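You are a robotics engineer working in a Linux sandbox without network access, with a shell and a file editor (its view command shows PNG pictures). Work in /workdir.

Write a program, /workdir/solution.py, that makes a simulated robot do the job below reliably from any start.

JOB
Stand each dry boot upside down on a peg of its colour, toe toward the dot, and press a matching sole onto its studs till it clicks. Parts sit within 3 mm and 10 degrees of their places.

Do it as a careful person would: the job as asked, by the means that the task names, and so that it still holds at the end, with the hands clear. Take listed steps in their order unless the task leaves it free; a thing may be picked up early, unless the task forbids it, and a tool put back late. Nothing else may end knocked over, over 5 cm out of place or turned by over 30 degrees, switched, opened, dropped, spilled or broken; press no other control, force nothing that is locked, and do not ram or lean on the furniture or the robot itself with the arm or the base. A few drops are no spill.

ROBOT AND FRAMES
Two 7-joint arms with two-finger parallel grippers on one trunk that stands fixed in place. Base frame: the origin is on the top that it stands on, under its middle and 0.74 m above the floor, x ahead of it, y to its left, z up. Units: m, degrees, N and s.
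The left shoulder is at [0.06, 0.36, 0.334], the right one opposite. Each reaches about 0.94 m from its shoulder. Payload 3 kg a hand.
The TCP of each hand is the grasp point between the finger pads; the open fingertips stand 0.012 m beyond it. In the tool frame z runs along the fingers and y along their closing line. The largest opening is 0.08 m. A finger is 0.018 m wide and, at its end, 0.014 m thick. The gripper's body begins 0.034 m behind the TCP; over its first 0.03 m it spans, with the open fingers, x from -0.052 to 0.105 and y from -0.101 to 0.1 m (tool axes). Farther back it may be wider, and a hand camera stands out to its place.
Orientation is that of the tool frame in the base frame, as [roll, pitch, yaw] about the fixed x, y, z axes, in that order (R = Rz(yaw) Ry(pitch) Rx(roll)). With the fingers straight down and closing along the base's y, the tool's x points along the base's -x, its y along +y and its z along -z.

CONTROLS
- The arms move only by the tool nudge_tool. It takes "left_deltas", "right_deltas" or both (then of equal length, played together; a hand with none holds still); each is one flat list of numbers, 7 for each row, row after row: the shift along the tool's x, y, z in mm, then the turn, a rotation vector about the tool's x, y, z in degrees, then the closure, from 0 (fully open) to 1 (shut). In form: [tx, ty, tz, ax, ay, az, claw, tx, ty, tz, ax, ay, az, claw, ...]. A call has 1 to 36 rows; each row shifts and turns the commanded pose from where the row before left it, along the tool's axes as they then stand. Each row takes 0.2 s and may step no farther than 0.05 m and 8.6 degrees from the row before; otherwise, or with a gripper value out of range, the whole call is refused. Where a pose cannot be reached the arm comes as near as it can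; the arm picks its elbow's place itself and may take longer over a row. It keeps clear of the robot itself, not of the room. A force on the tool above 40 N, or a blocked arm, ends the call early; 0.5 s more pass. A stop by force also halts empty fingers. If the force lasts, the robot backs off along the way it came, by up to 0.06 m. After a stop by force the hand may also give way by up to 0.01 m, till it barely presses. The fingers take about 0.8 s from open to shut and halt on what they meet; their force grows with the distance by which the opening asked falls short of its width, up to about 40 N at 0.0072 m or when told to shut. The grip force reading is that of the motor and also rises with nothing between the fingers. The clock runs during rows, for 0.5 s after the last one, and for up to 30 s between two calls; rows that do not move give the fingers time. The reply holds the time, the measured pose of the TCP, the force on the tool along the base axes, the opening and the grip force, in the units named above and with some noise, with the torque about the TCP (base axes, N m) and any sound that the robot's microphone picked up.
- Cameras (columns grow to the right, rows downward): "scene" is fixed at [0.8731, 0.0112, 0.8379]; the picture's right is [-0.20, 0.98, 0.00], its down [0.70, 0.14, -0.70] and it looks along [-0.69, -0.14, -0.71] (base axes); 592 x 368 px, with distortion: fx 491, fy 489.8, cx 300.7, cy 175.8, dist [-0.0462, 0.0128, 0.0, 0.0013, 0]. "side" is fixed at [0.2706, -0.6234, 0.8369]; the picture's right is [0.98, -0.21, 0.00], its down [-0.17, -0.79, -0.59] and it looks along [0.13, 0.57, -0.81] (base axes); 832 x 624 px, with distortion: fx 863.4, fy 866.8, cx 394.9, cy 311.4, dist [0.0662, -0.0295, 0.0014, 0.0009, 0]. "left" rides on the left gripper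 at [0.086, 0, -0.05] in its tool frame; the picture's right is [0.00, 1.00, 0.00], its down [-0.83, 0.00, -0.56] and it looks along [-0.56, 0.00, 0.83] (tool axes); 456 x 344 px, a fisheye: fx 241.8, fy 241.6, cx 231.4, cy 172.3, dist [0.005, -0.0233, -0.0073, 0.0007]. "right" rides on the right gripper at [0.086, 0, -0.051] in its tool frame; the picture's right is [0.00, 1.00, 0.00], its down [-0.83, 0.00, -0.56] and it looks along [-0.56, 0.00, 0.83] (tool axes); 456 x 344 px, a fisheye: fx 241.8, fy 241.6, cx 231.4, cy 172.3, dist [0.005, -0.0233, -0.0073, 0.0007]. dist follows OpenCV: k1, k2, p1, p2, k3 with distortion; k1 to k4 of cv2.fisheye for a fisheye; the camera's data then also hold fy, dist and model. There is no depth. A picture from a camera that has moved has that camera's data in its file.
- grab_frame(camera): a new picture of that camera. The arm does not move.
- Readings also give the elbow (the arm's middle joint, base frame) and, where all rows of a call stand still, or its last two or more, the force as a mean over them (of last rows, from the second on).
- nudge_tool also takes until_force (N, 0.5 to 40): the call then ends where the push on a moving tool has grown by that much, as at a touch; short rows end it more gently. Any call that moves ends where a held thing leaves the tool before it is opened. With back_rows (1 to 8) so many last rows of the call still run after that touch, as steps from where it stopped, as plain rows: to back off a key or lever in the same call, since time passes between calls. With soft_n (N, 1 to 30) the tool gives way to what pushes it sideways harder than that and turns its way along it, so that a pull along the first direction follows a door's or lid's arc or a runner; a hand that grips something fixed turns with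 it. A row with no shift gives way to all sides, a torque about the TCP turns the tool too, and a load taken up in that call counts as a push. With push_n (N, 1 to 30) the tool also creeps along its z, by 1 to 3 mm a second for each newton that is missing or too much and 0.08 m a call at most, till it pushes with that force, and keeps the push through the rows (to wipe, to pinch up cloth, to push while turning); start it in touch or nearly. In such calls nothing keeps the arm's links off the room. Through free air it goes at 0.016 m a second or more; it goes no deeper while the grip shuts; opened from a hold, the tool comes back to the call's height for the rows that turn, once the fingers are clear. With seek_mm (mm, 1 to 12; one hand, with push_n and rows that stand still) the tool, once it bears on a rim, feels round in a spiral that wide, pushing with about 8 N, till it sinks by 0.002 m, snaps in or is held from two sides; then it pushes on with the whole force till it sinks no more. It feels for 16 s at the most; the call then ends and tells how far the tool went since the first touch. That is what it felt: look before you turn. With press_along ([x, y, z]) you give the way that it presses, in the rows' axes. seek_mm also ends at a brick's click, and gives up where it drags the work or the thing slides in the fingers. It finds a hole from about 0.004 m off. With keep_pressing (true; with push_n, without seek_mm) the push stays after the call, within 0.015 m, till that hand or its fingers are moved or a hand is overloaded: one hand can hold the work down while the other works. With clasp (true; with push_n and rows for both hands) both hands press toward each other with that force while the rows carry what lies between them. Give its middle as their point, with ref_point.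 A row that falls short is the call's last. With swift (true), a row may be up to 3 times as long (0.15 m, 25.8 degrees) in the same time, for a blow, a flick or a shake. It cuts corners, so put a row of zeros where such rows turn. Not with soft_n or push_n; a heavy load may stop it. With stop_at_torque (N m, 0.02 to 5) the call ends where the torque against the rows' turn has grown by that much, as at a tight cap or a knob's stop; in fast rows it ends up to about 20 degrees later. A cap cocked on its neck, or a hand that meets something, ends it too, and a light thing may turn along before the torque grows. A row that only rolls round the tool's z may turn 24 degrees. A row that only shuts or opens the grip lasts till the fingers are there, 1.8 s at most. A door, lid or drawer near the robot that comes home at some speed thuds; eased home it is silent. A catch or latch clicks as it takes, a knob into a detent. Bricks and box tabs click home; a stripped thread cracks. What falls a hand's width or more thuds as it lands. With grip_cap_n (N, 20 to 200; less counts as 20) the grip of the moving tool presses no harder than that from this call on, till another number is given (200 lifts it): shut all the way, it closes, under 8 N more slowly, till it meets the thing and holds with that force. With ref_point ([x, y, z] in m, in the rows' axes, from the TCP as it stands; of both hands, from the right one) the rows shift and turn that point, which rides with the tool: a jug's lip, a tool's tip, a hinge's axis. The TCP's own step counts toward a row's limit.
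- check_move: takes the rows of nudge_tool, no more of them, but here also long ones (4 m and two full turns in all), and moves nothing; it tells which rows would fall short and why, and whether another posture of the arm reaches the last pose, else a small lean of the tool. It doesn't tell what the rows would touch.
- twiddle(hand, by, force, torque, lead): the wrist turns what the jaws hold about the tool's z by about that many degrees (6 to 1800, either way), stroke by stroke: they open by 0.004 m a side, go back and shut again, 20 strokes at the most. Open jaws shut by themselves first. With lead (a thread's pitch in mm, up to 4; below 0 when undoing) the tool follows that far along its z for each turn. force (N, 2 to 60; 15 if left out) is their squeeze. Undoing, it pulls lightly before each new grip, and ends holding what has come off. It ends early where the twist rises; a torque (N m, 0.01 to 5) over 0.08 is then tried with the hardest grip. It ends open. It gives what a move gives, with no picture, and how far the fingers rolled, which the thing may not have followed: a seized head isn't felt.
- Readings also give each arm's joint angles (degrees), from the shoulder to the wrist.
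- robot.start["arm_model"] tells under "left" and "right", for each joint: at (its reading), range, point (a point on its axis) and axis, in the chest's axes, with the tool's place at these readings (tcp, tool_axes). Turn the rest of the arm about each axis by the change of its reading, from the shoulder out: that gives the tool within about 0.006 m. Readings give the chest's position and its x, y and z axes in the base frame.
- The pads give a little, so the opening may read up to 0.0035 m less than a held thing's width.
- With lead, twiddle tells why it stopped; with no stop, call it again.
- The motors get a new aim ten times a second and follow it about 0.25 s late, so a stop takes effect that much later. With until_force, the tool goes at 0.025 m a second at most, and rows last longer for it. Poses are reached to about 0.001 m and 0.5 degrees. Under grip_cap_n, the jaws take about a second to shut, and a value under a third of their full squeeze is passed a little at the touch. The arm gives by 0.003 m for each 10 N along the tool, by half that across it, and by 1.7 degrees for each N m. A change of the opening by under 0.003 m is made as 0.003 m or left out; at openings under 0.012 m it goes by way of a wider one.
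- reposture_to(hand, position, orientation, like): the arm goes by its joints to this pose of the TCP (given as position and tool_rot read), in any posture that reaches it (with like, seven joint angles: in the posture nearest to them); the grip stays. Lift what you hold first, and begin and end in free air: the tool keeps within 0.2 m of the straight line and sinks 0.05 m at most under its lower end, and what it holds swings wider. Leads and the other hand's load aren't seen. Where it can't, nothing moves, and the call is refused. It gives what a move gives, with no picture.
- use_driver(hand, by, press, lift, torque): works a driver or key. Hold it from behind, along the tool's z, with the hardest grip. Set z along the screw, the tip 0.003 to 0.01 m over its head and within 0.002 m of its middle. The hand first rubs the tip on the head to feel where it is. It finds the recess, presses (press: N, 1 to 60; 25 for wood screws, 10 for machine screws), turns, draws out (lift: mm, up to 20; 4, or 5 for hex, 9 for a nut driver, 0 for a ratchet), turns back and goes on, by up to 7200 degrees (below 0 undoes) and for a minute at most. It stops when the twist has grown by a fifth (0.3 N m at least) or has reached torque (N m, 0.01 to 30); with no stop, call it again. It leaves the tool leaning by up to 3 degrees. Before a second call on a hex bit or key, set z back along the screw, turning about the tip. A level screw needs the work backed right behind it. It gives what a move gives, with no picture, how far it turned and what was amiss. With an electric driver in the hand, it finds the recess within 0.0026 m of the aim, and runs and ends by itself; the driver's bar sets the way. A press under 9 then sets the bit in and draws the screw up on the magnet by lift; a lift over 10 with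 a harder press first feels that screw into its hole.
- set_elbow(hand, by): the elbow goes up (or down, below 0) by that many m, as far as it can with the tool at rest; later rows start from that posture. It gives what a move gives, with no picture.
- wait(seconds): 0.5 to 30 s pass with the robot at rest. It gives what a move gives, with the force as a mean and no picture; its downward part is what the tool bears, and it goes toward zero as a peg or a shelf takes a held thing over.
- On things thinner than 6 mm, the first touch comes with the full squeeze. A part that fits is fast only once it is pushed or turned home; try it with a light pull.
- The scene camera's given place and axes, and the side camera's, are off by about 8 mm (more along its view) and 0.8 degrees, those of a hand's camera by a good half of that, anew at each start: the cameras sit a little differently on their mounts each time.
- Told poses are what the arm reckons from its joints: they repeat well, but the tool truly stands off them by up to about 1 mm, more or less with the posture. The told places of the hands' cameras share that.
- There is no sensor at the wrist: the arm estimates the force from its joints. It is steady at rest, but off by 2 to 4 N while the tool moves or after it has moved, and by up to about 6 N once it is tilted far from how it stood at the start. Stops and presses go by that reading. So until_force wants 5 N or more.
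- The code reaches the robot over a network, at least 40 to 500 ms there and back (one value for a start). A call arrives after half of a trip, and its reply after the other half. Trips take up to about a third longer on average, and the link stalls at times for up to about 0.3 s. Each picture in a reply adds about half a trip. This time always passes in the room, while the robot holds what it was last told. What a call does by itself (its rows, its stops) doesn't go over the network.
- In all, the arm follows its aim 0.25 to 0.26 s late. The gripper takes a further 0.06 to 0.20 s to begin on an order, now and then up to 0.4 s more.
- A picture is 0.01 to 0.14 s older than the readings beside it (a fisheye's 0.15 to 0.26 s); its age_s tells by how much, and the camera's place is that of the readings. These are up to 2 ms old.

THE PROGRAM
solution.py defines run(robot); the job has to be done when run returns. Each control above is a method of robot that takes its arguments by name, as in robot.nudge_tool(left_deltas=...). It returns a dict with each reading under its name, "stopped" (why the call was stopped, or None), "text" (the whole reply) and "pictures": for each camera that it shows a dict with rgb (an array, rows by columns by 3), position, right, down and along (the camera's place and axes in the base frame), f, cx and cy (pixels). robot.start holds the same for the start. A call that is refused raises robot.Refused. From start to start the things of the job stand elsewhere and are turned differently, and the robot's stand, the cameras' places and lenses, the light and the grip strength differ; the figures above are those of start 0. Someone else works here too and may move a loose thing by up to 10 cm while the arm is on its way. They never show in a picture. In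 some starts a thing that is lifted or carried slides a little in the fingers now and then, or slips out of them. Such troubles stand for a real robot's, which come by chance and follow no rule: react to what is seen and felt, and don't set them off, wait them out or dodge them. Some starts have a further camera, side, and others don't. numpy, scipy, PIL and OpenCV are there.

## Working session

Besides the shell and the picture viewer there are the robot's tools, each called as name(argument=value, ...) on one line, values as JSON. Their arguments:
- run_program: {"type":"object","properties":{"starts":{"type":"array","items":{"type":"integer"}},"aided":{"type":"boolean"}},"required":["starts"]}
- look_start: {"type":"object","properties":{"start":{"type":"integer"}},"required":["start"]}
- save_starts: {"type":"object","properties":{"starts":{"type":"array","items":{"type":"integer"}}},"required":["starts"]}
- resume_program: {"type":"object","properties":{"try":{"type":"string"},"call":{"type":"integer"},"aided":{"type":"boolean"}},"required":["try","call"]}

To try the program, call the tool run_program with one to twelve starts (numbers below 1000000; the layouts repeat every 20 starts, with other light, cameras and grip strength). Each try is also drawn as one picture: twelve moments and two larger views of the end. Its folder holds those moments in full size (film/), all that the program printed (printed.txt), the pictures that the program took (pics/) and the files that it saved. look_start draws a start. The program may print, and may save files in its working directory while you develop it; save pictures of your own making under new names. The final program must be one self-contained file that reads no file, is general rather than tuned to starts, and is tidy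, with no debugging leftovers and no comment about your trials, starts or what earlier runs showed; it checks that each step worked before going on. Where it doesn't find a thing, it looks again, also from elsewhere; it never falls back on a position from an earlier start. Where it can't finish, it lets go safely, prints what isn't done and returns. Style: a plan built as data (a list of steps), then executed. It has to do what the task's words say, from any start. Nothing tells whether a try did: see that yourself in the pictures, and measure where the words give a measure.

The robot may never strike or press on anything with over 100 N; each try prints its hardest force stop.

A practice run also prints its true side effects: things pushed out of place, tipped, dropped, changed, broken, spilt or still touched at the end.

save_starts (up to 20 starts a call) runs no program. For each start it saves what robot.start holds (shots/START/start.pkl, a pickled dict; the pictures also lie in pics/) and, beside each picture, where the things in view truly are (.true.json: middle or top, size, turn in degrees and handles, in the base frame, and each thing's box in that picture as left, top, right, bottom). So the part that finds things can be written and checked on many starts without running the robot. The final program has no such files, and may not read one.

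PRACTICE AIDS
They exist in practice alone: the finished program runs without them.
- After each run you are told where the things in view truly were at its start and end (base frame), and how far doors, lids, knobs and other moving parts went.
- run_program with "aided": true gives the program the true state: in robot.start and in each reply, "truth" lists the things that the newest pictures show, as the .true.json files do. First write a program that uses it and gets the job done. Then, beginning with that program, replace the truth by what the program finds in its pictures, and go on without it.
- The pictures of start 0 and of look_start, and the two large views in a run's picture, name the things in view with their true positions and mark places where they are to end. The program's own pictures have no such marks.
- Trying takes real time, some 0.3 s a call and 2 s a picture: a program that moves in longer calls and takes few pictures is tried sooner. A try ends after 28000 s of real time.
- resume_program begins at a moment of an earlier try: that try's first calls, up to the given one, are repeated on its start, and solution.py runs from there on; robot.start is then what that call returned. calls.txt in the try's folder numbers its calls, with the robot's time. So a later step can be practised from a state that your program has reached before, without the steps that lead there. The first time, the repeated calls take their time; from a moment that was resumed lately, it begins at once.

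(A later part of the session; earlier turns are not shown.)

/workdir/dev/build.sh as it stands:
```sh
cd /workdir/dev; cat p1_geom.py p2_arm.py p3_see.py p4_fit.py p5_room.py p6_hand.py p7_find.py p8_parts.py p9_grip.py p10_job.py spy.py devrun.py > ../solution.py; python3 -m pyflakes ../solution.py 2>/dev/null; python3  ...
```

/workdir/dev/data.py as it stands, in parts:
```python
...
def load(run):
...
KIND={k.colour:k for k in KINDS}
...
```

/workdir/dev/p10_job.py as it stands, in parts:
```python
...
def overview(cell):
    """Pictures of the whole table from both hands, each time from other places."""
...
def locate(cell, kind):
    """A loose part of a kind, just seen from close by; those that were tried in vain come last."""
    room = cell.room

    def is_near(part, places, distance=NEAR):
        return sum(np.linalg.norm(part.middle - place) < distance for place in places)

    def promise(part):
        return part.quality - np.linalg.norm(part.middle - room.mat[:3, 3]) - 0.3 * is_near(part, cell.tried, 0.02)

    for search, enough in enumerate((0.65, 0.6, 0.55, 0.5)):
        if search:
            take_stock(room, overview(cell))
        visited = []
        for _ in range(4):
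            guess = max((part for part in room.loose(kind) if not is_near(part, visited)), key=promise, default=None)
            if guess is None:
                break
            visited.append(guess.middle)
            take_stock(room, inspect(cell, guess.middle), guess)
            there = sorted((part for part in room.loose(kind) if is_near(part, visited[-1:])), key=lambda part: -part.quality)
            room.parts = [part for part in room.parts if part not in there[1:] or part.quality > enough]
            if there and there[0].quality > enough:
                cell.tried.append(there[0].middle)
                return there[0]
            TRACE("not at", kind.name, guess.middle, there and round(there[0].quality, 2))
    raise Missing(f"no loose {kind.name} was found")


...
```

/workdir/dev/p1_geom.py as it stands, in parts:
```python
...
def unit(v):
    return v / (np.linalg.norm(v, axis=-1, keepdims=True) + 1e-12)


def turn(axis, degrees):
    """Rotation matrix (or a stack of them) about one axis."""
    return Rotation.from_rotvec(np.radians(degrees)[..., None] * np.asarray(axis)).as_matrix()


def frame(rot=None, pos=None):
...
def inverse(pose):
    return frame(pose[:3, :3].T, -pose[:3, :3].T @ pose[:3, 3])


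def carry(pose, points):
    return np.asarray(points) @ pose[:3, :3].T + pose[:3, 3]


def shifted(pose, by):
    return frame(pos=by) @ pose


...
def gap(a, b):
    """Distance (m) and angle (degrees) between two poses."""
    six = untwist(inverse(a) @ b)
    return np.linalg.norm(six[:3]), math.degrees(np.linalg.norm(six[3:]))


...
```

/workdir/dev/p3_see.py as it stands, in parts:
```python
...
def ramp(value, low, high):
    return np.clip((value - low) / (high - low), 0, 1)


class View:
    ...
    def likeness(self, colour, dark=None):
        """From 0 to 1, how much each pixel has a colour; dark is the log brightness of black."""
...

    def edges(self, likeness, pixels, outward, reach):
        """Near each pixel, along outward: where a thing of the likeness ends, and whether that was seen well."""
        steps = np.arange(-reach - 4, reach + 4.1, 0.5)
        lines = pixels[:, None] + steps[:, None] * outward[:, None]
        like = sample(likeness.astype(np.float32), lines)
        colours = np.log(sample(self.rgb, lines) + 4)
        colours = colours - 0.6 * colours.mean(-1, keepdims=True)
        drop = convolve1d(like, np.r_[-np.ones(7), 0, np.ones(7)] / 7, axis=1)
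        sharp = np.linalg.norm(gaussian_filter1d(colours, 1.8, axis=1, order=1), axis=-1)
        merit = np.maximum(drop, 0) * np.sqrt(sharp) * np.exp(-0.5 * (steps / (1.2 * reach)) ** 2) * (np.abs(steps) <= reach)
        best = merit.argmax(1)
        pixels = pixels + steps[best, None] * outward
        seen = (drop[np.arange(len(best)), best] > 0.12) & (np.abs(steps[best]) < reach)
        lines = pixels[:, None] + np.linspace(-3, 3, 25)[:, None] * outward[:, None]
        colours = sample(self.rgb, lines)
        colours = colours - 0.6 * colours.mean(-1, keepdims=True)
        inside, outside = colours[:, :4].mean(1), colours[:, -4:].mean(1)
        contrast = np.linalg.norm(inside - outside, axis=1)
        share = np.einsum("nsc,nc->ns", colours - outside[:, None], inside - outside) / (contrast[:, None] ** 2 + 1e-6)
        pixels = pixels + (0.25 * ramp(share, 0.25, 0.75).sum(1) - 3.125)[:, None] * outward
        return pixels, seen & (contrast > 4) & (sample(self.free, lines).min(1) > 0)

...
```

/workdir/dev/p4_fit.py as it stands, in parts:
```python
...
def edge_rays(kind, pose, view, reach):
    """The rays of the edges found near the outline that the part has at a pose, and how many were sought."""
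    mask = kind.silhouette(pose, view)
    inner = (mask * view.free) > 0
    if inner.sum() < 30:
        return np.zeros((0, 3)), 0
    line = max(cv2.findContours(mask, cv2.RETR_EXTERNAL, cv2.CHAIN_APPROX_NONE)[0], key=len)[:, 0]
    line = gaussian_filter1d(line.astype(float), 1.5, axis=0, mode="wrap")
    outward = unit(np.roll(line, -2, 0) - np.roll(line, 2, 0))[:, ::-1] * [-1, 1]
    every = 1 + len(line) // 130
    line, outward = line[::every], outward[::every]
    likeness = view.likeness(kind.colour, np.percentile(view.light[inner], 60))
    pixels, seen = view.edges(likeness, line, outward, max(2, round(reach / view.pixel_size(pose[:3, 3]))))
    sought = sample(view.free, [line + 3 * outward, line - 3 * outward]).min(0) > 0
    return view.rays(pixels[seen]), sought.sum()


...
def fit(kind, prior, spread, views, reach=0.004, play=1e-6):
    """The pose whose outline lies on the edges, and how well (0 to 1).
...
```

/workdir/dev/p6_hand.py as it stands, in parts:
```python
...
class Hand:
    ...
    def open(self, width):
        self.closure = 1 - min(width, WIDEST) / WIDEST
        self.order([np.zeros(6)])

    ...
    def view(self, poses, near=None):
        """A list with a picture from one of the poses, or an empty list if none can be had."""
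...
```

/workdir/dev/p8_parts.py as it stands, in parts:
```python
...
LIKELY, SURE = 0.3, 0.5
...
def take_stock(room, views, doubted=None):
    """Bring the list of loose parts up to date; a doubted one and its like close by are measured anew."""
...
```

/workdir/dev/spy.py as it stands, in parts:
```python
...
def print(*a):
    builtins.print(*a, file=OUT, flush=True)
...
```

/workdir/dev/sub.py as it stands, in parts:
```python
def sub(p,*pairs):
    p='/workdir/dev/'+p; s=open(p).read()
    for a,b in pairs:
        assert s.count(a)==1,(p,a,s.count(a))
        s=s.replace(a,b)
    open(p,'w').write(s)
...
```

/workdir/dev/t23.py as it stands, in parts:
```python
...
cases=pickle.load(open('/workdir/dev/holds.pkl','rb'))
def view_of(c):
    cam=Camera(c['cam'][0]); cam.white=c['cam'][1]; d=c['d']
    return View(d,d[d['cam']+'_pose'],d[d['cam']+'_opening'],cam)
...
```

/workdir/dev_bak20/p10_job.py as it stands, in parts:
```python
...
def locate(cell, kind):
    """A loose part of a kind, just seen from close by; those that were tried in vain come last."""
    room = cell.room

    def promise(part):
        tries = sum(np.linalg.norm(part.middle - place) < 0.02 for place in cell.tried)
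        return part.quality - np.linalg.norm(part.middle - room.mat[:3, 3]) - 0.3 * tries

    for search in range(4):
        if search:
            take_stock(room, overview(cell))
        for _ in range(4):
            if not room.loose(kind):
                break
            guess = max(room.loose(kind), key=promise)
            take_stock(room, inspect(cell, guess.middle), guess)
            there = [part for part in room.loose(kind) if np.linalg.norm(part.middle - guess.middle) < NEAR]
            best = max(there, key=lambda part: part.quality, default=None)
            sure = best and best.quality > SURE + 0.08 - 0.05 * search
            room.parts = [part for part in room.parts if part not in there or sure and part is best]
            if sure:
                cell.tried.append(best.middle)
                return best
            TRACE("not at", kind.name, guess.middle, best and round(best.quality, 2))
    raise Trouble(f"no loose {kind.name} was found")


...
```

```bash
cd /workdir/dev; cat t29.py; echo ------; cat t30.py; echo -----; cat t31.py; echo -----; cat t23.py; echo ----; cat t22.py; cat sub.py
```

```text
__name__='x'
exec(open('/workdir/dev/t19.py').read())
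old=View.likeness
def like(self,colour,dark=None):
    o=old(self,colour,dark)
    if dark is None or VAR=='old': return o
    r,b=np.moveaxis(self.tint,-1,0)
    if colour=='blue':
        return np.maximum(o,ramp(-r-0.6*b,0.04,0.10)*ramp(-r,0,0.05)*ramp(b,-0.2,-0.13)) if VAR=='B' else ramp(-r-0.45*b,0.03,0.11)*ramp(-r+0.3*b,-0.03,0.03)
    if colour=='black':
        return np.maximum(o,ramp(dark-self.light,*((0,0.2) if VAR=='B' else (-0.2,0.1))))
    return o
View.likeness=like
col=sys.argv[1]; R={}
for c in cases:
    if c['colour']!=col: continue
    room,views=setup(c); kind=KIND[col]
    views=[v.without(room.at_pegs()+room.loose(kind)) for v in views]
    for p in sightings(kind,views,room)[:5]:
        seen=nearest_views(views,room,p)
        if not seen: continue
        row=[]
        for VAR in ('old','B','C'):
            pose,q=identify(kind,p,seen,room); mid=carry(pose,kind.middle)
            T=[t for v in views for t in v.d['truth'] if kind.name in t['name'] and np.linalg.norm(mid-t['centre'])<0.02]
            row.append((q,)+((abs(np.degrees(np.arccos(pose[2,2]))-(T[0]['tilt'] if col=='black' else 180-T[0]['tilt'])),abs((heading(pose[:3,0])+90-T[0]['yaw']+180)%360-180) if col=='black' else 0) if T else (-1,-1)))
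        R[(c['run'],c['i'],len(R))]=np.array(row)
A=np.array(list(R.values())); real=A[:,:,1].min(1)>=0
for k,n in enumerate(('old','B','C')): print(col,n,'q',np.percentile(A[real,k,0],[0,5,10,50]).round(2),'tilt err',np.percentile(A[real,k,1],[50,90,100]).round(1),'yaw',np.percentile(A[real,k,2],[50,90,100]).round(1),'false',np.sort(A[~real,k,0])[-4:].round(2))
for key,a in R.items():
    if a[:,1].min()>=0 and (a[:,0].min()<0.68 or a[:,1].max()>7): print(key,*a.round(2))
------
__name__='x'
exec(open('/workdir/dev/t23.py').read())
import re
# boots in the final grip at the peg: true tilt, fitted tilt, how the lowering went
rows=[]
for c in cases:
    d=c['d']; tool=d[d['cam']+'_pose']; k=KIND[c['colour']]
    if not k.is_boot or (tool@c['hold'])[2,2]>-0.995 or c['hold'][2,2]<0.95: continue
    L=[l for l in open(f"/workdir/runs/{c['run']}/trace.txt") if re.match(r'\s+\d+ %d '%(c['i']+1),l)]
    down=[l for l in L if 'boot down' in l]
    if not down: continue
    pose=tool@c['hold']; mid=carry(pose,k.middle)
    T=[t for t in d['truth'] or [] if k.name in t['name'] and np.linalg.norm(mid-t['centre'])<0.025][0]
    v=view_of(c); closing=c['hold'][1,:3]**2; nominal=tool@inverse(final_grip(k).pose)
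    p,q=fit(k,nominal,np.r_[5-4.7*closing,1.5+4.5*closing],[v],0.006); o=untwist(inverse(nominal)@p)*[1000,1000,1000,57.3,57.3,57.3]
    p2,q2=fit(k,nominal,np.r_[5-4.7*closing,0.3,0.3,0.3],[v],0.006); o2=untwist(inverse(nominal)@p2)*[1000,1000,1000,57.3,57.3,57.3]
    z=float(re.findall(r'-?[\d.]+',down[0].split('[')[1])[2]); meet=[l for l in open(f"/workdir/runs/{c['run']}/trace.txt") if re.match(r'\s+\d+ (%d|%d) meet'%(c['i']-2,c['i']-1),l)]
    my=float(re.findall(r'-?[\d.]+',meet[0].split('[')[1])[4]) if meet else np.nan
    rel=1000*carry(inverse(nominal),T['centre'])
    tooltilt=np.degrees(np.arccos(-tool[2,2]))
    rows.append((k is BLUE,T['tilt'],tooltilt,my,o[0],o[2],o[4],q,o2[0],o2[2],q2,rel[0],rel[2],z,any('SLID' in l for l in L)))
A=np.array(rows,float); np.save('/tmp/boots.npy',A)
print('blue truetilt tooltilt meet_y | free x z tilt q | stiff x z q | true x z | stall slid')
np.set_printoptions(precision=2,linewidth=200)
for b in (0,1):
    S=A[A[:,0]==b]; ok=(S[:,-2]<2.5); print('smooth',ok.sum(),np.nanmean(S[ok],0),'\n   sd',np.nanstd(S[ok],0)); print(S[~ok])
-----
__name__='x'
exec(open('/workdir/dev/t23.py').read())
import re
ims=[];lab=[]
for c in cases:
    d=c['d']; tool=d[d['cam']+'_pose']; k=KIND[c['colour']]
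    if k is not BLUE or (tool@c['hold'])[2,2]>-0.995 or c['hold'][2,2]<0.95: continue
    L=[l for l in open(f"/workdir/runs/{c['run']}/trace.txt") if re.match(r'\s+\d+ %d '%(c['i']+1),l)]
    if not any('boot down' in l for l in L) or not any('SLID' in l for l in L): continue
    mid=carry(tool@c['hold'],k.middle)
    T=[t for t in d['truth'] or [] if k.name in t['name'] and np.linalg.norm(mid-t['centre'])<0.025][0]
    v=view_of(c); closing=c['hold'][1,:3]**2; nominal=tool@inverse(final_grip(k).pose)
    rel=carry(inverse(nominal),T['centre'])-[0.00812,0,0.01847]; print(c['run'],c['i'],'true',(1000*rel).round(1),T['tilt'])
    true=nominal@frame(pos=rel*[1,0,1])
    for name,start in (('nominal',nominal),('true',true)):
        for rot in (0.3,1.0,6):
            p,q=fit(k,start,np.r_[5-4.7*closing,0.5+(rot-0.5)*closing],[v],0.004); print('   ',name,rot,(untwist(inverse(nominal)@p)*[1000,1000,1000,57.3,57.3,57.3]).round(1),round(q,2))
    ims.append(draw(v,k,true,150,3)); lab.append(c['run'][4:])
mont(ims,4,'/workdir/pics/v.png',lab)
-----
exec(open('/workdir/dev/data.py').read())
cases=pickle.load(open('/workdir/dev/holds.pkl','rb'))
def view_of(c):
    cam=Camera(c['cam'][0]); cam.white=c['cam'][1]; d=c['d']
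    return View(d,d[d['cam']+'_pose'],d[d['cam']+'_opening'],cam)
if __name__=='__main__':
  rows={}
  for c in cases:
    v=view_of(c); k=KIND[c['colour']]; mask=k.silhouette(k and v.tool@c['hold'],v)
    inner=cv2.erode(mask,np.ones((7,7)))*v.free>0
    away=cv2.distanceTransform(1-mask,cv2.DIST_L2,3); band=(away>6)&(away<14)&(v.free>0)
    rows.setdefault(c['colour'],[]).append((c['q'],c['run'][4:],c['i'],np.median(v.tint[inner],0).round(2),round(float(np.median(v.light[inner])),1),np.median(v.tint[band],0).round(2),round(float(np.median(v.light[band])),1),round(float(v.likeness(k.colour,np.percentile(v.light[inner],60))[inner].mean()),2)))
  for col,r in rows.items():
    T=np.array([x[3] for x in r]); print(col,len(r),'tint pct',np.percentile(T,[2,10,50,90,98],axis=0).T.round(2).tolist(),'like pct',np.percentile([x[7] for x in r],[2,10,50]).round(2))
    for x in sorted(r,key=lambda x:x[7])[:(22 if col=='blue' else 5)]: print('   ',*x)
----
exec(open('/workdir/dev/data.py').read())
import re
cases=[]
for run in sorted(glob.glob('/workdir/runs/02[012]_start*')):
    run=os.path.basename(run)
    D=pickle.load(open(f'/workdir/runs/{run}/log.pkl','rb')); L=D['log']
    for l in open(f'/workdir/runs/{run}/trace.txt'):
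        m=re.match(r'\s+\d+ (\d+) hold (\w+) (\w+) \w+ ([\d.]+)',l)
        if not m or int(m[1])>len(L): continue
        i=int(m[1])-1; d=L[i]; s=d['state']; h=HANDS.index(m[2])
        if d['cam']!=m[2]: continue
        cases.append(dict(run=run,i=i,colour=m[3],q=float(m[4]),hold=s['held'][h][1],cam=s['cams'][h],d={k:x for k,x in d.items() if k!='state'}))
pickle.dump(cases,open('/workdir/dev/holds.pkl','wb')); print(len(cases))
def sub(p,*pairs):
    p='/workdir/dev/'+p; s=open(p).read()
    for a,b in pairs:
        assert s.count(a)==1,(p,a,s.count(a))
        s=s.replace(a,b)
    open(p,'w').write(s)
def func(p,name,new):
    """replace a top-level function"""
    import re
    p='/workdir/dev/'+p; s=open(p).read()
    m=re.search(r'^def '+name+r'\(.*?(?=^\S|\Z)',s,re.S|re.M); assert m,name
    open(p,'w').write(s[:m.start()]+new.strip('\n')+'\n\n\n'+s[m.end():])
```

```bash
cd /workdir/dev; cat > /tmp/e.py <<'EOF'
exec(open('/workdir/dev/sub.py').read())
sub('p3_see.py',
('''    def edges(self, likeness, pixels, outward, reach):''',
'''    def outline_likeness(self, colour, inner):
        """A wider likeness that takes in the shaded sides of a part whose log brightness is inner."""
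        red, blue = np.moveaxis(self.tint, -1, 0)
        if colour == "blue":
            return ramp(-red - 0.45 * blue, 0.03, 0.11) * ramp(0.3 * blue - red, -0.03, 0.03)
        if colour == "black":
            return np.maximum(self.likeness(colour, inner), ramp(inner - self.light, -0.2, 0.1))
        return self.likeness(colour)

    def edges(self, likeness, pixels, outward, reach):'''))
sub('p4_fit.py',('view.likeness(kind.colour, np.percentile(view.light[inner], 60))','view.outline_likeness(kind.colour, np.percentile(view.light[inner], 60))'))
sub('p10_job.py',('''    for search, enough in enumerate((0.65, 0.6, 0.55, 0.5)):
        if search:
            take_stock(room, overview(cell))
        visited = []
''','''    for search in range(4):
        if search:
            take_stock(room, overview(cell))
        visited, enough = [], (0.55 if kind.is_boot else 0.68) - 0.05 * search
'''))
EOF
python3 /tmp/e.py; cat data.py; cat > t32.py <<'EOF'
__name__='x'
exec(open('/workdir/dev/t23.py').read())
import re
print(len(cases), collections.Counter(c['colour'] for c in cases))
c=cases[0]; print(c['d']['truth'][:3])
EOF
python3 t32.py
```

```text
import glob,os,sys
P="p1_geom p2_arm p3_see p4_fit p5_room p6_hand p7_find p8_parts p9_grip p10_job".split()
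exec(''.join(open(f'/workdir/dev/{p}.py').read() for p in P if os.path.exists(f'/workdir/dev/{p}.py')))
import pickle,time
sys.path.insert(0,'/workdir/dev')
from mont import mont
np.set_printoptions(precision=4, suppress=True, linewidth=170)
def load(run):
    D=pickle.load(open(f'/workdir/runs/{run}/log.pkl','rb')); L=D['log']
    cell=Cell(type('R',(),{'start':D['start']})())
    truth={}
    for d in L:
        h=cell.hands[HANDS.index(d['cam'])]
        v=View(d,d[d['cam']+'_pose'],d[d['cam']+'_opening'],h.camera); v.tag=d['tag']; v.cam=d['cam']; v.d=d; d['view']=v
        for t in d['truth'] or []: truth[(t['name'],round(t['centre'][0],2),round(t['centre'][1],2))]=t
    return cell,[d['view'] for d in L],list(truth.values())
def loadcal(n):
    cell,V,T=load(f'010_start{n}'); c=pickle.load(open('/workdir/dev/cal10.pkl','rb'))[n]
    for h,(m,w) in zip(cell.hands,c['cams']): h.camera.mount=m; h.camera.white=w
    cell.room.mat,cell.room.block,cell.room.colours=c['mat'],c['block'],c['col']
    return cell,V,T
KIND={k.colour:k for k in KINDS}
def draw(v,kind,pose,size=110,sc=2,edges=True):
    c=v.project(carry(pose,kind.middle))
    im=cv2.getRectSubPix(v.rgb,(size,size),tuple(map(float,c)))
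    im=cv2.resize((255*(im/255)**0.8).astype(np.uint8),None,fx=sc,fy=sc,interpolation=cv2.INTER_CUBIC)
    f=lambda p:(p-c)*sc+size*sc/2-0.5
    for h in kind.hulls:
        cv2.polylines(im,[cv2.convexHull(np.round(16*f(v.project(carry(pose,h)))).astype(np.int32))],True,(255,255,0),1,cv2.LINE_AA,4)
    if edges:
        r,_=edge_rays(kind,pose,v,0.002); e=v.eye
        for p in f(v.project(e+r*0.1)).round().astype(int):
            if 0<=p[0]<size*sc and 0<=p[1]<size*sc: im[p[1],p[0]]=(255,0,0)
    return im

def TRACE(*a,**k): pass
def state(run,i):
    """cell as it stood at picture i of a run, and all views"""
    D=pickle.load(open(f'/workdir/runs/{run}/log.pkl','rb')); L=D['log']
    cell=Cell(type('R',(),{'start':D['start']})()); d=L[i]; s=d['state']; room=cell.room
    room.block,room.mat,room.colours=s['block'],s['mat'],s['colours']
    for c,pose,peg,q in s['parts']:
        p=Part(KIND[c],pose,q); p.peg=peg; room.parts.append(p)
    cell.readings=dict(cell.readings)
    for h,(m,w),held in zip(cell.hands,s['cams'],s['held']):
        h.camera.mount,h.camera.white=m,w; P=d[h.name+'_pose']
        cell.readings.update({h.name+'_position':P[:3,3],h.name+'_tool_rot':Rotation.from_matrix(P[:3,:3]).as_euler('xyz',degrees=True),h.name+'_joint angles':d[h.name+'_q'],h.name+'_opening':d[h.name+'_opening']})
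        if held: h.part=Part(KIND[held[0]],P@held[1]); h.hold=held[1]; h.grip_width=d[h.name+'_opening']
    V=[]
    for d in L:
        v=View(d,d[d['cam']+'_pose'],d[d['cam']+'_opening'],cell.hands[HANDS.index(d['cam'])].camera); v.d=d; V.append(v)
    return cell,V
860 Counter({'blue': 287, 'pink': 261, 'brown': 157, 'black': 155})
[{'name': 'dry blue boot', 'centre': [0.272, -0.204, 0.02], 'size': [0.022, 0.043, 0.044], 'yaw': 17.0, 'tilt': 93, 'foot_top_z': [0.007, 0.033]}, {'name': 'dry blue boot', 'centre': [0.366, 0.138, 0.02], 'size': [0.022, 0.043, 0.044], 'yaw': -119.0, 'tilt': 90, 'foot_top_z': [0.009, 0.031]}, {'name': 'dry pink boot', 'centre': [0.368, -0.136, 0.078], 'size': [0.018, 0.036, 0.036], 'yaw': 65.0, 'tilt': 93, 'foot_top_z': [0.068, 0.089]}]
```

```bash
cd /workdir/dev; cat > t32.py <<'EOF'
__name__='x'
exec(open('/workdir/dev/t23.py').read())
CEN={'blue':[0.00812,0,0.01847],'pink':[0.00623,0,0.01302],'black':[0,0,0.0052],'brown':[0,0,0.0052]}
def best(it): return max(it,key=lambda o:o[1])
def err(k,pose,T):
    tilt=np.degrees(np.arccos(pose[2,2])); tilt=180-tilt if k.is_boot else tilt
    return carry(inverse(pose),T['centre'])*1000-np.array(CEN[k.colour])*1000, tilt-T['tilt']
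rows=[]
for c in cases:
    d=c['d']; k=KIND[c['colour']]; v=view_of(c); hold=c['hold']; before=v.tool@hold
    mid=carry(before,k.middle)
    T=[t for t in d['truth'] or [] if k.name in t['name'] and np.linalg.norm(mid-t['centre'])<0.025]
    if not T: continue
    T=min(T,key=lambda t:np.linalg.norm(mid-t['centre']))
    closing=hold[1,:3]**2; spread=np.r_[2-1.7*closing,1.5+4.5*closing]
    pose,q=fit(k,before,spread,[v])
    ok=q>SURE and np.all(np.less(gap(before,pose),(0.0017,3.5) if k.is_boot else (0.0007,1.2)))
    r=dict(key=(c['run'][4:],c['i'],k.colour),ok=ok,q=q,before=err(k,before,T),first=err(k,pose,T),final=hold[2,2])
    if not ok or np.linalg.norm(r['before'][0])>2:
        starts=[v.tool@frame(turn(Y,t))@hold for t in (0,12,-12,25,-25)]
        p,q=best(fit(k,s,2.5*spread,[v],0.007) for s in starts); p,q=fit(k,p,spread,[v]); r['old']=err(k,p,T)+(q,)
        sight=unit(mid-v.eye)
        for rot in (0.5,1,2):
            stiff=np.r_[5-4.7*closing,rot,rot,rot]
            p,q=best(fit(k,shifted(before,f*sight),stiff,[v],0.005) for f in (0,0.003,-0.003,0.006)); r[rot]=err(k,p,T)+(q,)
    rows.append(r)
pickle.dump(rows,open('/tmp/holdrows.pkl','wb'))
EOF
time python3 t32.py; cat > t33.py <<'EOF'
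import pickle,numpy as np
np.set_printoptions(precision=1,suppress=True,linewidth=220)
rows=pickle.load(open('/tmp/holdrows.pkl','rb'))
for col in ('blue','pink','black','brown'):
    R=[r for r in rows if r['key'][2]==col]
    ok=[r for r in R if r['ok']]
    E=np.array([r['before'][0] for r in ok]); Tl=np.array([r['before'][1] for r in ok])
    print(col,len(R),'ok',len(ok),'mean',E.mean(0),'sd',E.std(0),'max',np.abs(E).max(0),'tilt sd',Tl.std().round(1),'q',np.percentile([r['q'] for r in R],[0,2,10,50])*100)
    S=[r for r in R if not r['ok']]
    for name in ('before','first','old',0.5,1,2):
        e=np.array([np.linalg.norm(r[name][0]-E.mean(0)) for r in S]); t=np.abs([r[name][1] for r in S])
        print('   ',name,len(S),'pos',np.percentile(e,[50,90,100]),'tilt',np.percentile(t,[50,90,100]),'q',np.percentile([r[name][2] for r in S],[0,10,50])*100 if len(S[0][name])>2 else '')
EOF
python3 t33.py
```

```text
blue 287 ok 263 mean [-0.3 -0.1 -0.6] sd [0.6 0.7 0.8] max [2.4 2.9 3.3] tilt sd 1.1 q [47.6 53.2 57.8 73.1]
    before 24 pos [2.1 4.6 5.8] tilt [1.  3.7 5.8] q 
    first 24 pos [1.8 2.8 3.7] tilt [0.9 2.9 5.4] q 
    old 24 pos [2.5 7.6 7.7] tilt [ 5.4 28.5 30.6] q [58.  59.7 70.5]
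    0.5 24 pos [2.8 4.9 6.5] tilt [0.9 3.6 5.7] q [42.4 52.5 64.2]
    1 24 pos [2.7 4.5 5.6] tilt [0.8 3.5 5.8] q [45.7 53.4 64.1]
    2 24 pos [2.1 4.2 4.7] tilt [1.  3.  3.4] q [50.9 54.6 67. ]
pink 261 ok 259 mean [ 0.2  0.1 -0. ] sd [0.6 0.6 0.6] max [2.2 2.4 2.1] tilt sd 1.2 q [51.9 62.  68.3 80. ]
    before 2 pos [1.6 2.6 2.8] tilt [3.6 3.8 3.8] q 
    first 2 pos [1.5 1.6 1.6] tilt [0.7 1.1 1.2] q 
    old 2 pos [1.4 2.1 2.2] tilt [2.2 2.7 2.9] q [76.3 77.1 80. ]
    0.5 2 pos [4.8 5.8 6.1] tilt [3.5 3.7 3.7] q [69.6 70.3 73.2]
    1 2 pos [5.  5.2 5.3] tilt [3.3 3.5 3.5] q [68.9 69.9 74. ]
    2 2 pos [3.3 4.8 5.2] tilt [2.3 2.9 3. ] q [71.4 72.2 75.7]
black 155 ok 130 mean [-0.2  0.  -0.1] sd [0.6 0.4 0.5] max [1.9 0.9 1.2] tilt sd 0.3 q [19.1 74.9 86.9 93.4]
    before 25 pos [2.2 3.9 6.6] tilt [  0.2   6.9 174.8] q 
    first 25 pos [1.6 3.  5. ] tilt [  0.8   5.2 177. ] q 
    old 25 pos [1.  3.1 6.9] tilt [  0.7  25.1 178.2] q [48.6 79.1 93.2]
    0.5 25 pos [1.7 4.5 6.1] tilt [  0.2   6.8 174.9] q [21.5 56.8 89.3]
    1 25 pos [1.9 3.3 5.7] tilt [  0.5   6.2 175.1] q [17.8 71.7 91.5]
    2 25 pos [1.8 4.8 5.9] tilt [  0.9   6.  175.9] q [39.9 73.  92.8]
brown 157 ok 136 mean [-0.2 -0.   0.1] sd [0.5 0.4 0.5] max [1.6 1.1 1.4] tilt sd 0.4 q [19.4 71.7 86.9 93.1]
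    before 21 pos [1.  4.1 6. ] tilt [ 0.2  4.8 97. ] q 
    first 21 pos [1.1 3.4 5.4] tilt [ 1.2  3.6 96.3] q 
    old 21 pos [1.2 2.7 5.5] tilt [ 0.8  3.  57.4] q [20.2 74.5 93.9]
    0.5 21 pos [2.2 3.7 9.6] tilt [ 0.3  4.9 97. ] q [ 8.1 33.8 89.3]
    1 21 pos [1.4 3.5 9.1] tilt [ 0.7  5.  96.9] q [ 9.8 35.7 90.9]
    2 21 pos [2.6 4.  7. ] tilt [ 1.2  3.9 96.9] q [ 8.1 68.6 91.9]
real	1m9.001s
user	1m9.522s
sys	0m2.091s
```

```bash
cd /workdir/dev; cat >> t33.py <<'EOF'
for col in ('blue','pink','black','brown'):
  for r in rows:
    if r['key'][2]==col and 'old' in r:
        print(r['key'][:2],col,'OK' if r['ok'] else '  ',round(r['final'],1),'q',round(r['q'],2),*[f"| {n} {r[n][0][::2]} {r[n][1]:.0f}"+(f" q{r[n][2]:.2f}" if len(r[n])>2 else '') for n in ('before','first','old',1,2)])
EOF
python3 t33.py | tail -n +29 | cut -c1-210 | grep -E "blue|pink"
```

```text
('start112', 73) blue OK -0.7 q 0.79 | before [-0.  -2.3] 2 | first [ 0.  -1.2] 0 | old [ 0.2 -1.1] -1 q0.83 | 1 [ 0.2 -1.3] 2 q0.75 | 2 [-0.1 -1.3] 1 q0.77
('start112', 74) blue    -0.7 q 0.82 | before [-0.6 -2.8] 6 | first [-0.6 -1.6] 1 | old [-0.5 -1.4] 0 q0.85 | 1 [-0.6 -2. ] 5 q0.64 | 2 [-0.6 -1.7] 3 q0.75
('start112', 77) blue OK 1.0 q 0.71 | before [-1.4 -1.9] -2 | first [-1.3 -1.9] -1 | old [-0.3  0.4] -0 q0.80 | 1 [-1.2 -2.1] -1 q0.70 | 2 [-1.3 -2.1] -1 q0.70
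('start133', 53) blue OK -0.7 q 0.78 | before [-0.9 -1.4] 1 | first [-0.8 -0.5] -0 | old [-0.8 -0.5] -0 q0.81 | 1 [-0.9 -0.7] 1 q0.76 | 2 [-0.9 -0.6] 0 q0.77
('start133', 54) blue OK -0.7 q 0.81 | before [-1.  -1.4] 2 | first [-0.9 -0.6] 1 | old [-0.9 -0.6] 1 q0.81 | 1 [-0.9 -0.6] 2 q0.79 | 2 [-1.  -0.6] 1 q0.80
('start154', 56) blue    -0.5 q 0.64 | before [-0.5  0.4] -1 | first [-0.5 -0.4] 3 | old [-0.3 -1. ] 12 q0.59 | 1 [-0.6  2.9] -0 q0.58 | 2 [-0.5 -1.6] 2 q0.61
('start177', 66) blue OK -0.7 q 0.81 | before [ 0.6 -2.2] 2 | first [ 0.5 -1.7] 1 | old [ 0.5 -1.6] -6 q0.86 | 1 [ 0.3 -1.9] 2 q0.76 | 2 [ 0.5 -1.8] 1 q0.79
('start198', 63) blue OK -0.7 q 0.71 | before [-0.2 -1.5] -1 | first [-0.4 -1.2] -2 | old [-0.5 -1.3] -1 q0.82 | 1 [-0.5 -1.3] -1 q0.71 | 2 [-0.5 -1.3] -2 q0.74
('start21', 63) blue OK -0.5 q 0.71 | before [-0.7 -1.9] 1 | first [-0.7 -3.2] 2 | old [-0.8 -4.2] 3 q0.77 | 1 [-0.7 -5. ] 2 q0.72 | 2 [-0.8 -5.3] 2 q0.76
('start21', 64) blue    -0.5 q 0.6 | before [-1.  -1.8] 1 | first [-0.8 -1.8] 3 | old [-0.9 -3.5] 11 q0.63 | 1 [-0.8  1.8] 1 q0.53 | 2 [-0.8 -1.3] 3 q0.60
('start21', 73) blue OK -0.3 q 0.82 | before [-1.4 -1.3] 0 | first [-1.5 -1.9] -0 | old [-1.4 -1.9] -0 q0.85 | 1 [-1.4 -1.5] 0 q0.83 | 2 [-1.4 -1.8] 0 q0.82
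('start219', 60) blue OK -0.7 q 0.75 | before [-0.8 -1.9] 0 | first [-0.6 -1. ] -0 | old [-0.5 -1. ] 0 q0.77 | 1 [-0.6 -1. ] 0 q0.73 | 2 [-0.6 -1. ] -0 q0.75
('start236', 54) blue OK -0.7 q 0.75 | before [ 0.1 -1.8] -0 | first [ 0.2 -1.8] -0 | old [ 0.2 -1.9] 0 q0.75 | 1 [ 0.1 -1.9] -0 q0.74 | 2 [ 0.2 -1.9] -0 q0.75
('start236', 65) blue    -0.7 q 0.48 | before [ 1.  -0.5] 0 | first [ 0.9 -0.9] -0 | old [ 0.1 -0.8] -2 q0.80 | 1 [ 0.9 -0.9] -0 q0.46 | 2 [ 1.  -0.9] -1 q0.51
('start247', 60) blue OK -0.3 q 0.74 | before [-1.3 -2. ] -0 | first [-1.2 -2.3] -1 | old [-0.9 -6.7] 3 q0.81 | 1 [-1.2 -4.1] 0 q0.75 | 2 [-1.2 -4.9] 1 q0.76
('start247', 61) blue OK -0.3 q 0.65 | before [-2.4 -2.4] -1 | first [-2.3 -2.8] -0 | old [-2.  -7.6] 3 q0.80 | 1 [-2.3 -4.9] 0 q0.69 | 2 [-2.3 -5. ] 1 q0.69
('start247', 73) blue OK -0.7 q 0.8 | before [ 0.6 -2.2] -1 | first [ 0.6 -2.2] -1 | old [ 0.6 -2.3] -0 q0.81 | 1 [ 0.6 -2.2] -1 q0.79 | 2 [ 0.6 -2.2] -1 q0.79
('start247', 78) blue    1.0 q 0.65 | before [2.2 3.3] -1 | first [1.  0.9] 2 | old [0.4 1.1] 6 q0.79 | 1 [-1.3 -1.4] -0 q0.71 | 2 [-1.4 -1.4] 0 q0.71
('start91', 57) blue    -0.5 q 0.57 | before [-1.1 -1.2] -1 | first [-1.1  0.4] 2 | old [-1.2 -3.2] 5 q0.70 | 1 [-1.1 -2.3] 0 q0.54 | 2 [-1.1 -3.7] 3 q0.62
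('start21', 63) blue OK -0.5 q 0.67 | before [-0.1 -2.1] -1 | first [-0.2 -3.2] 1 | old [-0.2 -3.1] 1 q0.69 | 1 [-0.2 -4.5] 0 q0.64 | 2 [-0.2 -3.2] 1 q0.67
('start21', 64) blue OK -0.5 q 0.66 | before [-0.8 -1.6] -1 | first [-0.8 -2. ] 1 | old [-0.9 -2.8] 1 q0.67 | 1 [-0.9 -4.2] 0 q0.64 | 2 [-0.9 -4.2] 1 q0.67
('start219', 53) blue OK -0.7 q 0.79 | before [ 0.1 -1.3] -1 | first [ 0.3 -0.9] -1 | old [ 0.3 -0.9] -1 q0.81 | 1 [ 0.4 -0.9] -1 q0.79 | 2 [ 0.4 -0.9] -0 q0.79
('start219', 54) blue OK -0.7 q 0.81 | before [-1.2 -1.7] -1 | first [-1.1 -1.2] -0 | old [-1.1 -1.2] 0 q0.82 | 1 [-1.  -1.1] -1 q0.82 | 2 [-1.1 -1.2] -0 q0.81
('start236', 66) blue OK -0.7 q 0.77 | before [-0.7 -1.9] -1 | first [-0.3 -1.3] -1 | old [-0.2 -1.3] -1 q0.83 | 1 [-0.3 -1.2] -1 q0.79 | 2 [-0.2 -1.3] -1 q0.79
('start247', 50) blue OK -0.3 q 0.83 | before [-0.9 -1.7] -1 | first [-0.9 -1.8] -0 | old [-0.7  1.6] -3 q0.86 | 1 [-0.8 -4.3] 0 q0.84 | 2 [-0.8 -4.6] 1 q0.85
('start247', 51) blue    -0.3 q 0.79 | before [-2.1 -2.3] -2 | first [-2.2 -2.6] 1 | old [-2.1 -6.1] 3 q0.83 | 1 [-2.2 -1.9] -1 q0.73 | 2 [-2.1 -4.3] 1 q0.82
('start247', 56) blue    1.0 q 0.71 | before [1.  3.5] -1 | first [0.5 0.9] 2 | old [-1.1 -0.3] 2 q0.78 | 1 [-1.8 -1.3] -1 q0.71 | 2 [-0.6 -0.2] 0 q0.73
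('start247', 63) blue OK -0.7 q 0.74 | before [ 0.8 -1.4] -1 | first [ 0.5 -1.5] -1 | old [ 0.4 -1.6] -0 q0.79 | 1 [ 0.4 -1.4] -1 q0.75 | 2 [ 0.5 -1.5] -1 q0.75
('start44', 53) blue OK -0.7 q 0.76 | before [ 0.6 -0.6] 0 | first [ 0.5 -0.5] -0 | old [ 0.5 -0.5] 0 q0.76 | 1 [ 0.5 -0.5] -0 q0.75 | 2 [ 0.5 -0.5] -0 q0.75
('start44', 54) blue OK -0.7 q 0.76 | before [ 0.2 -0.9] 0 | first [ 0.3 -0.7] 0 | old [ 0.3 -0.7] 1 q0.77 | 1 [ 0.3 -0.7] 0 q0.76 | 2 [ 0.3 -0.7] 0 q0.75
('start44', 57) blue OK 1.0 q 0.74 | before [-1.1 -0.8] 1 | first [-1.5 -1.2] 1 | old [-0.1  1.2] 4 q0.83 | 1 [-2.9 -2.7] 1 q0.71 | 2 [-1.2 -1.1] 1 q0.74
('start44', 65) blue OK -0.7 q 0.54 | before [-0.4 -2.1] -0 | first [-0.6 -1.4] -2 | old [-1.1 -1.5] -1 q0.78 | 1 [-0.8 -1.5] -1 q0.53 | 2 [-0.7 -1.5] -1 q0.56
('start44', 66) blue    -0.7 q 0.48 | before [-0.5 -0.6] -0 | first [-0.5  0.1] -0 | old [-1.   0.1] 0 q0.76 | 1 [-0.8  0.2] -0 q0.50 | 2 [-0.7  0.2] -1 q0.54
('start91', 66) blue    1.0 q 0.71 | before [2.2 2.8] -2 | first [1.  1.1] 2 | old [0.2 0.9] 4 q0.82 | 1 [-1.5 -1.3] -1 q0.72 | 2 [0.1 0.2] 0 q0.73
('start91', 73) blue    -0.5 q 0.67 | before [ 0.2 -0.8] -1 | first [ 0.2 -2.7] -0 | old [0.1 4.2] -30 q0.65 | 1 [ 0.3 -3.5] -1 q0.70 | 2 [ 0.3 -4. ] -0 q0.72
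('start1000', 54) blue OK -0.5 q 0.7 | before [-0.7 -1.9] -0 | first [-0.9 -1.6] 1 | old [-0.7 -0.8] 1 q0.73 | 1 [-1.1  4.2] -1 q0.71 | 2 [-0.7 -2.8] 2 q0.70
('start1000', 55) blue OK -0.5 q 0.65 | before [-1.  -0.5] 2 | first [-0.9 -1.4] 0 | old [-1.1 -0.7] -0 q0.72 | 1 [-0.8 -4.5] 1 q0.61 | 2 [-0.8 -4.5] 1 q0.64
('start1043', 59) blue    1.0 q 0.77 | before [1.9 1.3] -2 | first [1.  0.1] 1 | old [0.1 0. ] 4 q0.85 | 1 [-0.2 -1.2] -1 q0.80 | 2 [-1.8 -2.5] -1 q0.80
('start1065', 56) blue    -0.5 q 0.65 | before [ 0.3 -2.7] 2 | first [ 0.3 -2.7] 1 | old [ 0.5 -2.9] 6 q0.64 | 1 [ 0.4 -4.8] 2 q0.73 | 2 [ 0.4 -4.3] 1 q0.72
('start1065', 92) blue    -0.5 q 0.63 | before [ 0.2 -3.7] 3 | first [ 0.3 -3.4] 5 | old [ 0.3 -4. ] 1 q0.64 | 1 [ 0.4 -5. ] 3 q0.70 | 2 [ 0.4 -4.7] 3 q0.71
('start1065', 97) blue    -0.5 q 0.58 | before [-0.9 -0.4] -0 | first [-0.7 -2. ] -1 | old [-0.6 -2.6] 5 q0.59 | 1 [-0.7 -3.9] -1 q0.59 | 2 [-0.6 -3.4] -1 q0.61
('start1065', 114) blue    -0.5 q 0.52 | before [-0.2 -0.5] 0 | first [-0.2 -2.2] -0 | old [-0.2  4.3] -29 q0.64 | 1 [-0.1 -4.4] -0 q0.57 | 2 [-0.1 -4.2] 0 q0.55
('start1065', 204) blue    -0.5 q 0.56 | before [-0.4 -1.1] -0 | first [-0.4 -3.1] -0 | old [-0.5  2.7] -27 q0.63 | 1 [-0.3 -4.4] -0 q0.60 | 2 [-0.3 -4.5] -0 q0.57
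('start1065', 209) blue OK -0.5 q 0.62 | before [-1.3 -1.7] -0 | first [-1.2 -2.9] -1 | old [-1.3  2.4] -28 q0.78 | 1 [-1.2 -4.6] -0 q0.64 | 2 [-1.2 -4.3] 0 q0.64
('start1065', 230) blue    -0.5 q 0.55 | before [-0.5 -0.7] -0 | first [-0.5 -2.5] -1 | old [-0.3 -1.9] 8 q0.58 | 1 [-0.4 -4.1] -0 q0.56 | 2 [-0.2  0.5] -1 q0.54
('start1065', 231) blue OK -0.6 q 0.53 | before [ 1.1 -1.2] 8 | first [ 1.3 -1.6] 6 | old [ 1.2 -1.9] 1 q0.59 | 1 [ 1.4 -3.2] 7 q0.52 | 2 [ 1.3 -1.9] 6 q0.56
('start1065', 260) blue    -0.5 q 0.62 | before [-0.5 -0. ] -1 | first [-0.4 -1.7] -1 | old [-0.1 -2.3] 5 q0.61 | 1 [-0.3 -4.2] -1 q0.64 | 2 [-0.3 -4. ] -1 q0.64
('start1065', 273) blue    -0.5 q 0.7 | before [ 0.1 -2.8] 3 | first [ 0.1 -3.6] 4 | old [ 0.2 -3.4] 6 q0.73 | 1 [ 0.2 -4.9] 3 q0.77 | 2 [ 0.2 -5.2] 2 q0.76
('start1087', 51) blue OK -0.3 q 0.76 | before [-1.3 -1.4] -1 | first [-1.2 -1.8] 0 | old [-0.9 -5.5] 3 q0.85 | 1 [-1.2 -2.2] -0 q0.76 | 2 [-1.1 -4. ] 1 q0.79
('start1108', 65) blue    1.0 q 0.68 | before [1.6 1.3] -3 | first [ 0.7 -0.2] 0 | old [ 0.2 -0.2] 3 q0.71 | 1 [ 0.3 -1. ] -2 q0.62 | 2 [ 0.1 -1. ] -2 q0.64
('start1108', 71) blue OK -0.7 q 0.77 | before [-0.5 -1.2] -0 | first [-0.5 -0.8] -0 | old [-0.5 -0.8] -0 q0.80 | 1 [-0.6 -0.8] -0 q0.77 | 2 [-0.5 -0.8] -0 q0.79
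('start1129', 68) blue    1.0 q 0.74 | before [-0.4  0.9] -4 | first [-0.5 -0.4] 0 | old [1.  1.6] 7 q0.83 | 1 [-1.4 -1.8] -4 q0.64 | 2 [-1.6 -1.7] -3 q0.68
('start1150', 72) blue OK -0.3 q 0.82 | before [-0.5 -2.5] -0 | first [-0.6 -2.8] 0 | old [-0.6 -2.7] 0 q0.81 | 1 [-0.6 -2.9] -0 q0.82 | 2 [-0.6 -2.9] 0 q0.82
('start1150', 73) blue    -0.3 q 0.7 | before [ 0.4 -1.9] -6 | first [ 0.4 -1.7] 0 | old [0.1 2.9] -31 q0.73 | 1 [ 0.6 -4.7] -6 q0.71 | 2 [0.1 3.2] -3 q0.69
('start1150', 78) blue    -0.5 q 0.67 | before [-0.3 -0.5] -1 | first [-0.1 -2.1] 1 | old [-0.1 -3. ] 0 q0.66 | 1 [-0.1 -2.1] -0 q0.67 | 2 [-0.1 -1.4] -1 q0.66
('start1150', 79) blue OK -0.5 q 0.62 | before [ 0.4 -3.3] 1 | first [ 0.3 -2.7] 1 | old [ 0.4 -1.2] 1 q0.62 | 1 [ 0.4 -4.3] 1 q0.63 | 2 [ 0.4 -4.3] 1 q0.63
('start1193', 67) blue OK -0.5 q 0.66 | before [-1.2  2.5] 3 | first [-1.1  2.3] 2 | old [-1.5  6.7] -23 q0.68 | 1 [-0.9 -0. ] 3 q0.65 | 2 [-1.   2.2] 2 q0.65
('start1215', 66) blue OK -0.7 q 0.73 | before [-0.6 -2.1] -2 | first [-0.6 -1.5] -2 | old [-0.5 -1.5] -2 q0.75 | 1 [-0.5 -1.5] -2 q0.75 | 2 [-0.6 -1.5] -2 q0.74
('start1215', 67) blue OK -0.7 q 0.74 | before [-2.1 -1. ] -3 | first [-2.1 -0.3] -2 | old [-2.1 -0.4] -1 q0.77 | 1 [-2.1 -0.2] -2 q0.75 | 2 [-2.1 -0.3] -2 q0.76
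('start154', 43) pink    -0.3 q 0.72 | before [-0.1 -0.4] -3 | first [-0.1  0.4] 0 | old [-0.1 -2.2] 3 q0.76 | 1 [-0.3  4.5] -3 q0.69 | 2 [-0.2  4.5] -3 q0.71
('start177', 42) pink OK -0.5 q 0.55 | before [-0.1  0.7] 2 | first [-0.1  0.5] 4 | old [0.1 0.9] 8 q0.59 | 1 [ 0.  -0.9] 2 q0.55 | 2 [-0.1  1.2] 3 q0.55
('start219', 42) pink OK 0.3 q 0.87 | before [0.2 2.1] -1 | first [0.3 1.6] -0 | old [0.3 1.3] -0 q0.89 | 1 [0.3 1.4] -1 q0.88 | 2 [0.3 1.5] -0 q0.89
('start247', 24) pink OK -0.5 q 0.69 | before [1.8 0.1] -1 | first [ 1.9 -0.6] 1 | old [1.8 0.4] 1 q0.69 | 1 [ 2.  -2.7] 0 q0.68 | 2 [ 2.  -0.8] 0 q0.68
('start247', 34) pink OK -0.3 q 0.78 | before [-0.2 -1.1] -2 | first [-0.2 -0.7] -1 | old [-0.1 -2.8] 2 q0.78 | 1 [-0.2 -3.1] -1 q0.76 | 2 [-0.3 -0.9] -1 q0.78
('start247', 48) pink    -0.3 q 0.83 | before [ 0.2 -1.2] -4 | first [ 0.2 -1.6] 1 | old [ 0.2 -0.6] 2 q0.84 | 1 [0.2 4.5] -3 q0.79 | 2 [0.1 1.2] -2 q0.80
('start44', 25) pink OK 0.3 q 0.86 | before [-1.   0.5] -1 | first [-0.9  0.3] -0 | old [-1.   0.2] -0 q0.88 | 1 [-0.8  0.6] -1 q0.84 | 2 [-0.9  0.1] -1 q0.87
('start66', 47) pink OK 1.0 q 0.8 | before [0.9 2. ] -2 | first [1.3 1.6] 0 | old [1.1 1.6] 1 q0.80 | 1 [-0.2  0.3] -1 q0.80 | 2 [-0.2  0.3] -1 q0.81
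('start21', 25) pink OK -0.3 q 0.87 | before [ 1.7 -0.5] 0 | first [ 1.8 -0.2] 1 | old [ 2.  -2.7] 3 q0.89 | 1 [1.8 0.4] 0 q0.86 | 2 [ 1.9 -0.6] 1 q0.87
('start236', 36) pink OK 0.3 q 0.84 | before [0.1 1.8] 0 | first [0.2 1.2] 0 | old [0.4 1.8] -1 q0.89 | 1 [0.2 0.8] 0 q0.84 | 2 [0.2 0.9] 0 q0.84
('start247', 37) pink OK -0.3 q 0.84 | before [-0.1 -1.5] 0 | first [-0.1 -1.9] 1 | old [-0.1 -4.8] 3 q0.86 | 1 [-0.1 -2.1] 1 q0.83 | 2 [-0.1 -4.7] 2 q0.84
('start247', 38) pink OK -0.3 q 0.86 | before [-0.9 -1.3] 0 | first [-1.  -1.4] 1 | old [-1.  -3.8] 3 q0.87 | 1 [-1.  -1.7] 1 q0.86 | 2 [-1.  -3.8] 2 q0.87
('start44', 36) pink OK 0.3 q 0.86 | before [-1.  1.] 1 | first [-0.8  1.2] -0 | old [-0.6  1.9] -1 q0.87 | 1 [-0.9  0.8] 1 q0.85 | 2 [-0.8  1.1] 0 q0.86
('start1193', 36) pink OK 0.3 q 0.82 | before [-0.8  1.5] 0 | first [-0.7  1.8] -0 | old [-0.6  2. ] -0 q0.87 | 1 [-0.8 -0.1] 0 q0.85 | 2 [-0.8 -0.3] 0 q0.84
('start1215', 24) pink OK -0.5 q 0.74 | before [ 2.2 -0.3] -1 | first [2.4 0.1] 1 | old [2.5 1.1] 1 q0.77 | 1 [2.1 2.2] -0 q0.72 | 2 [ 2.6 -2.4] 2 q0.76
```

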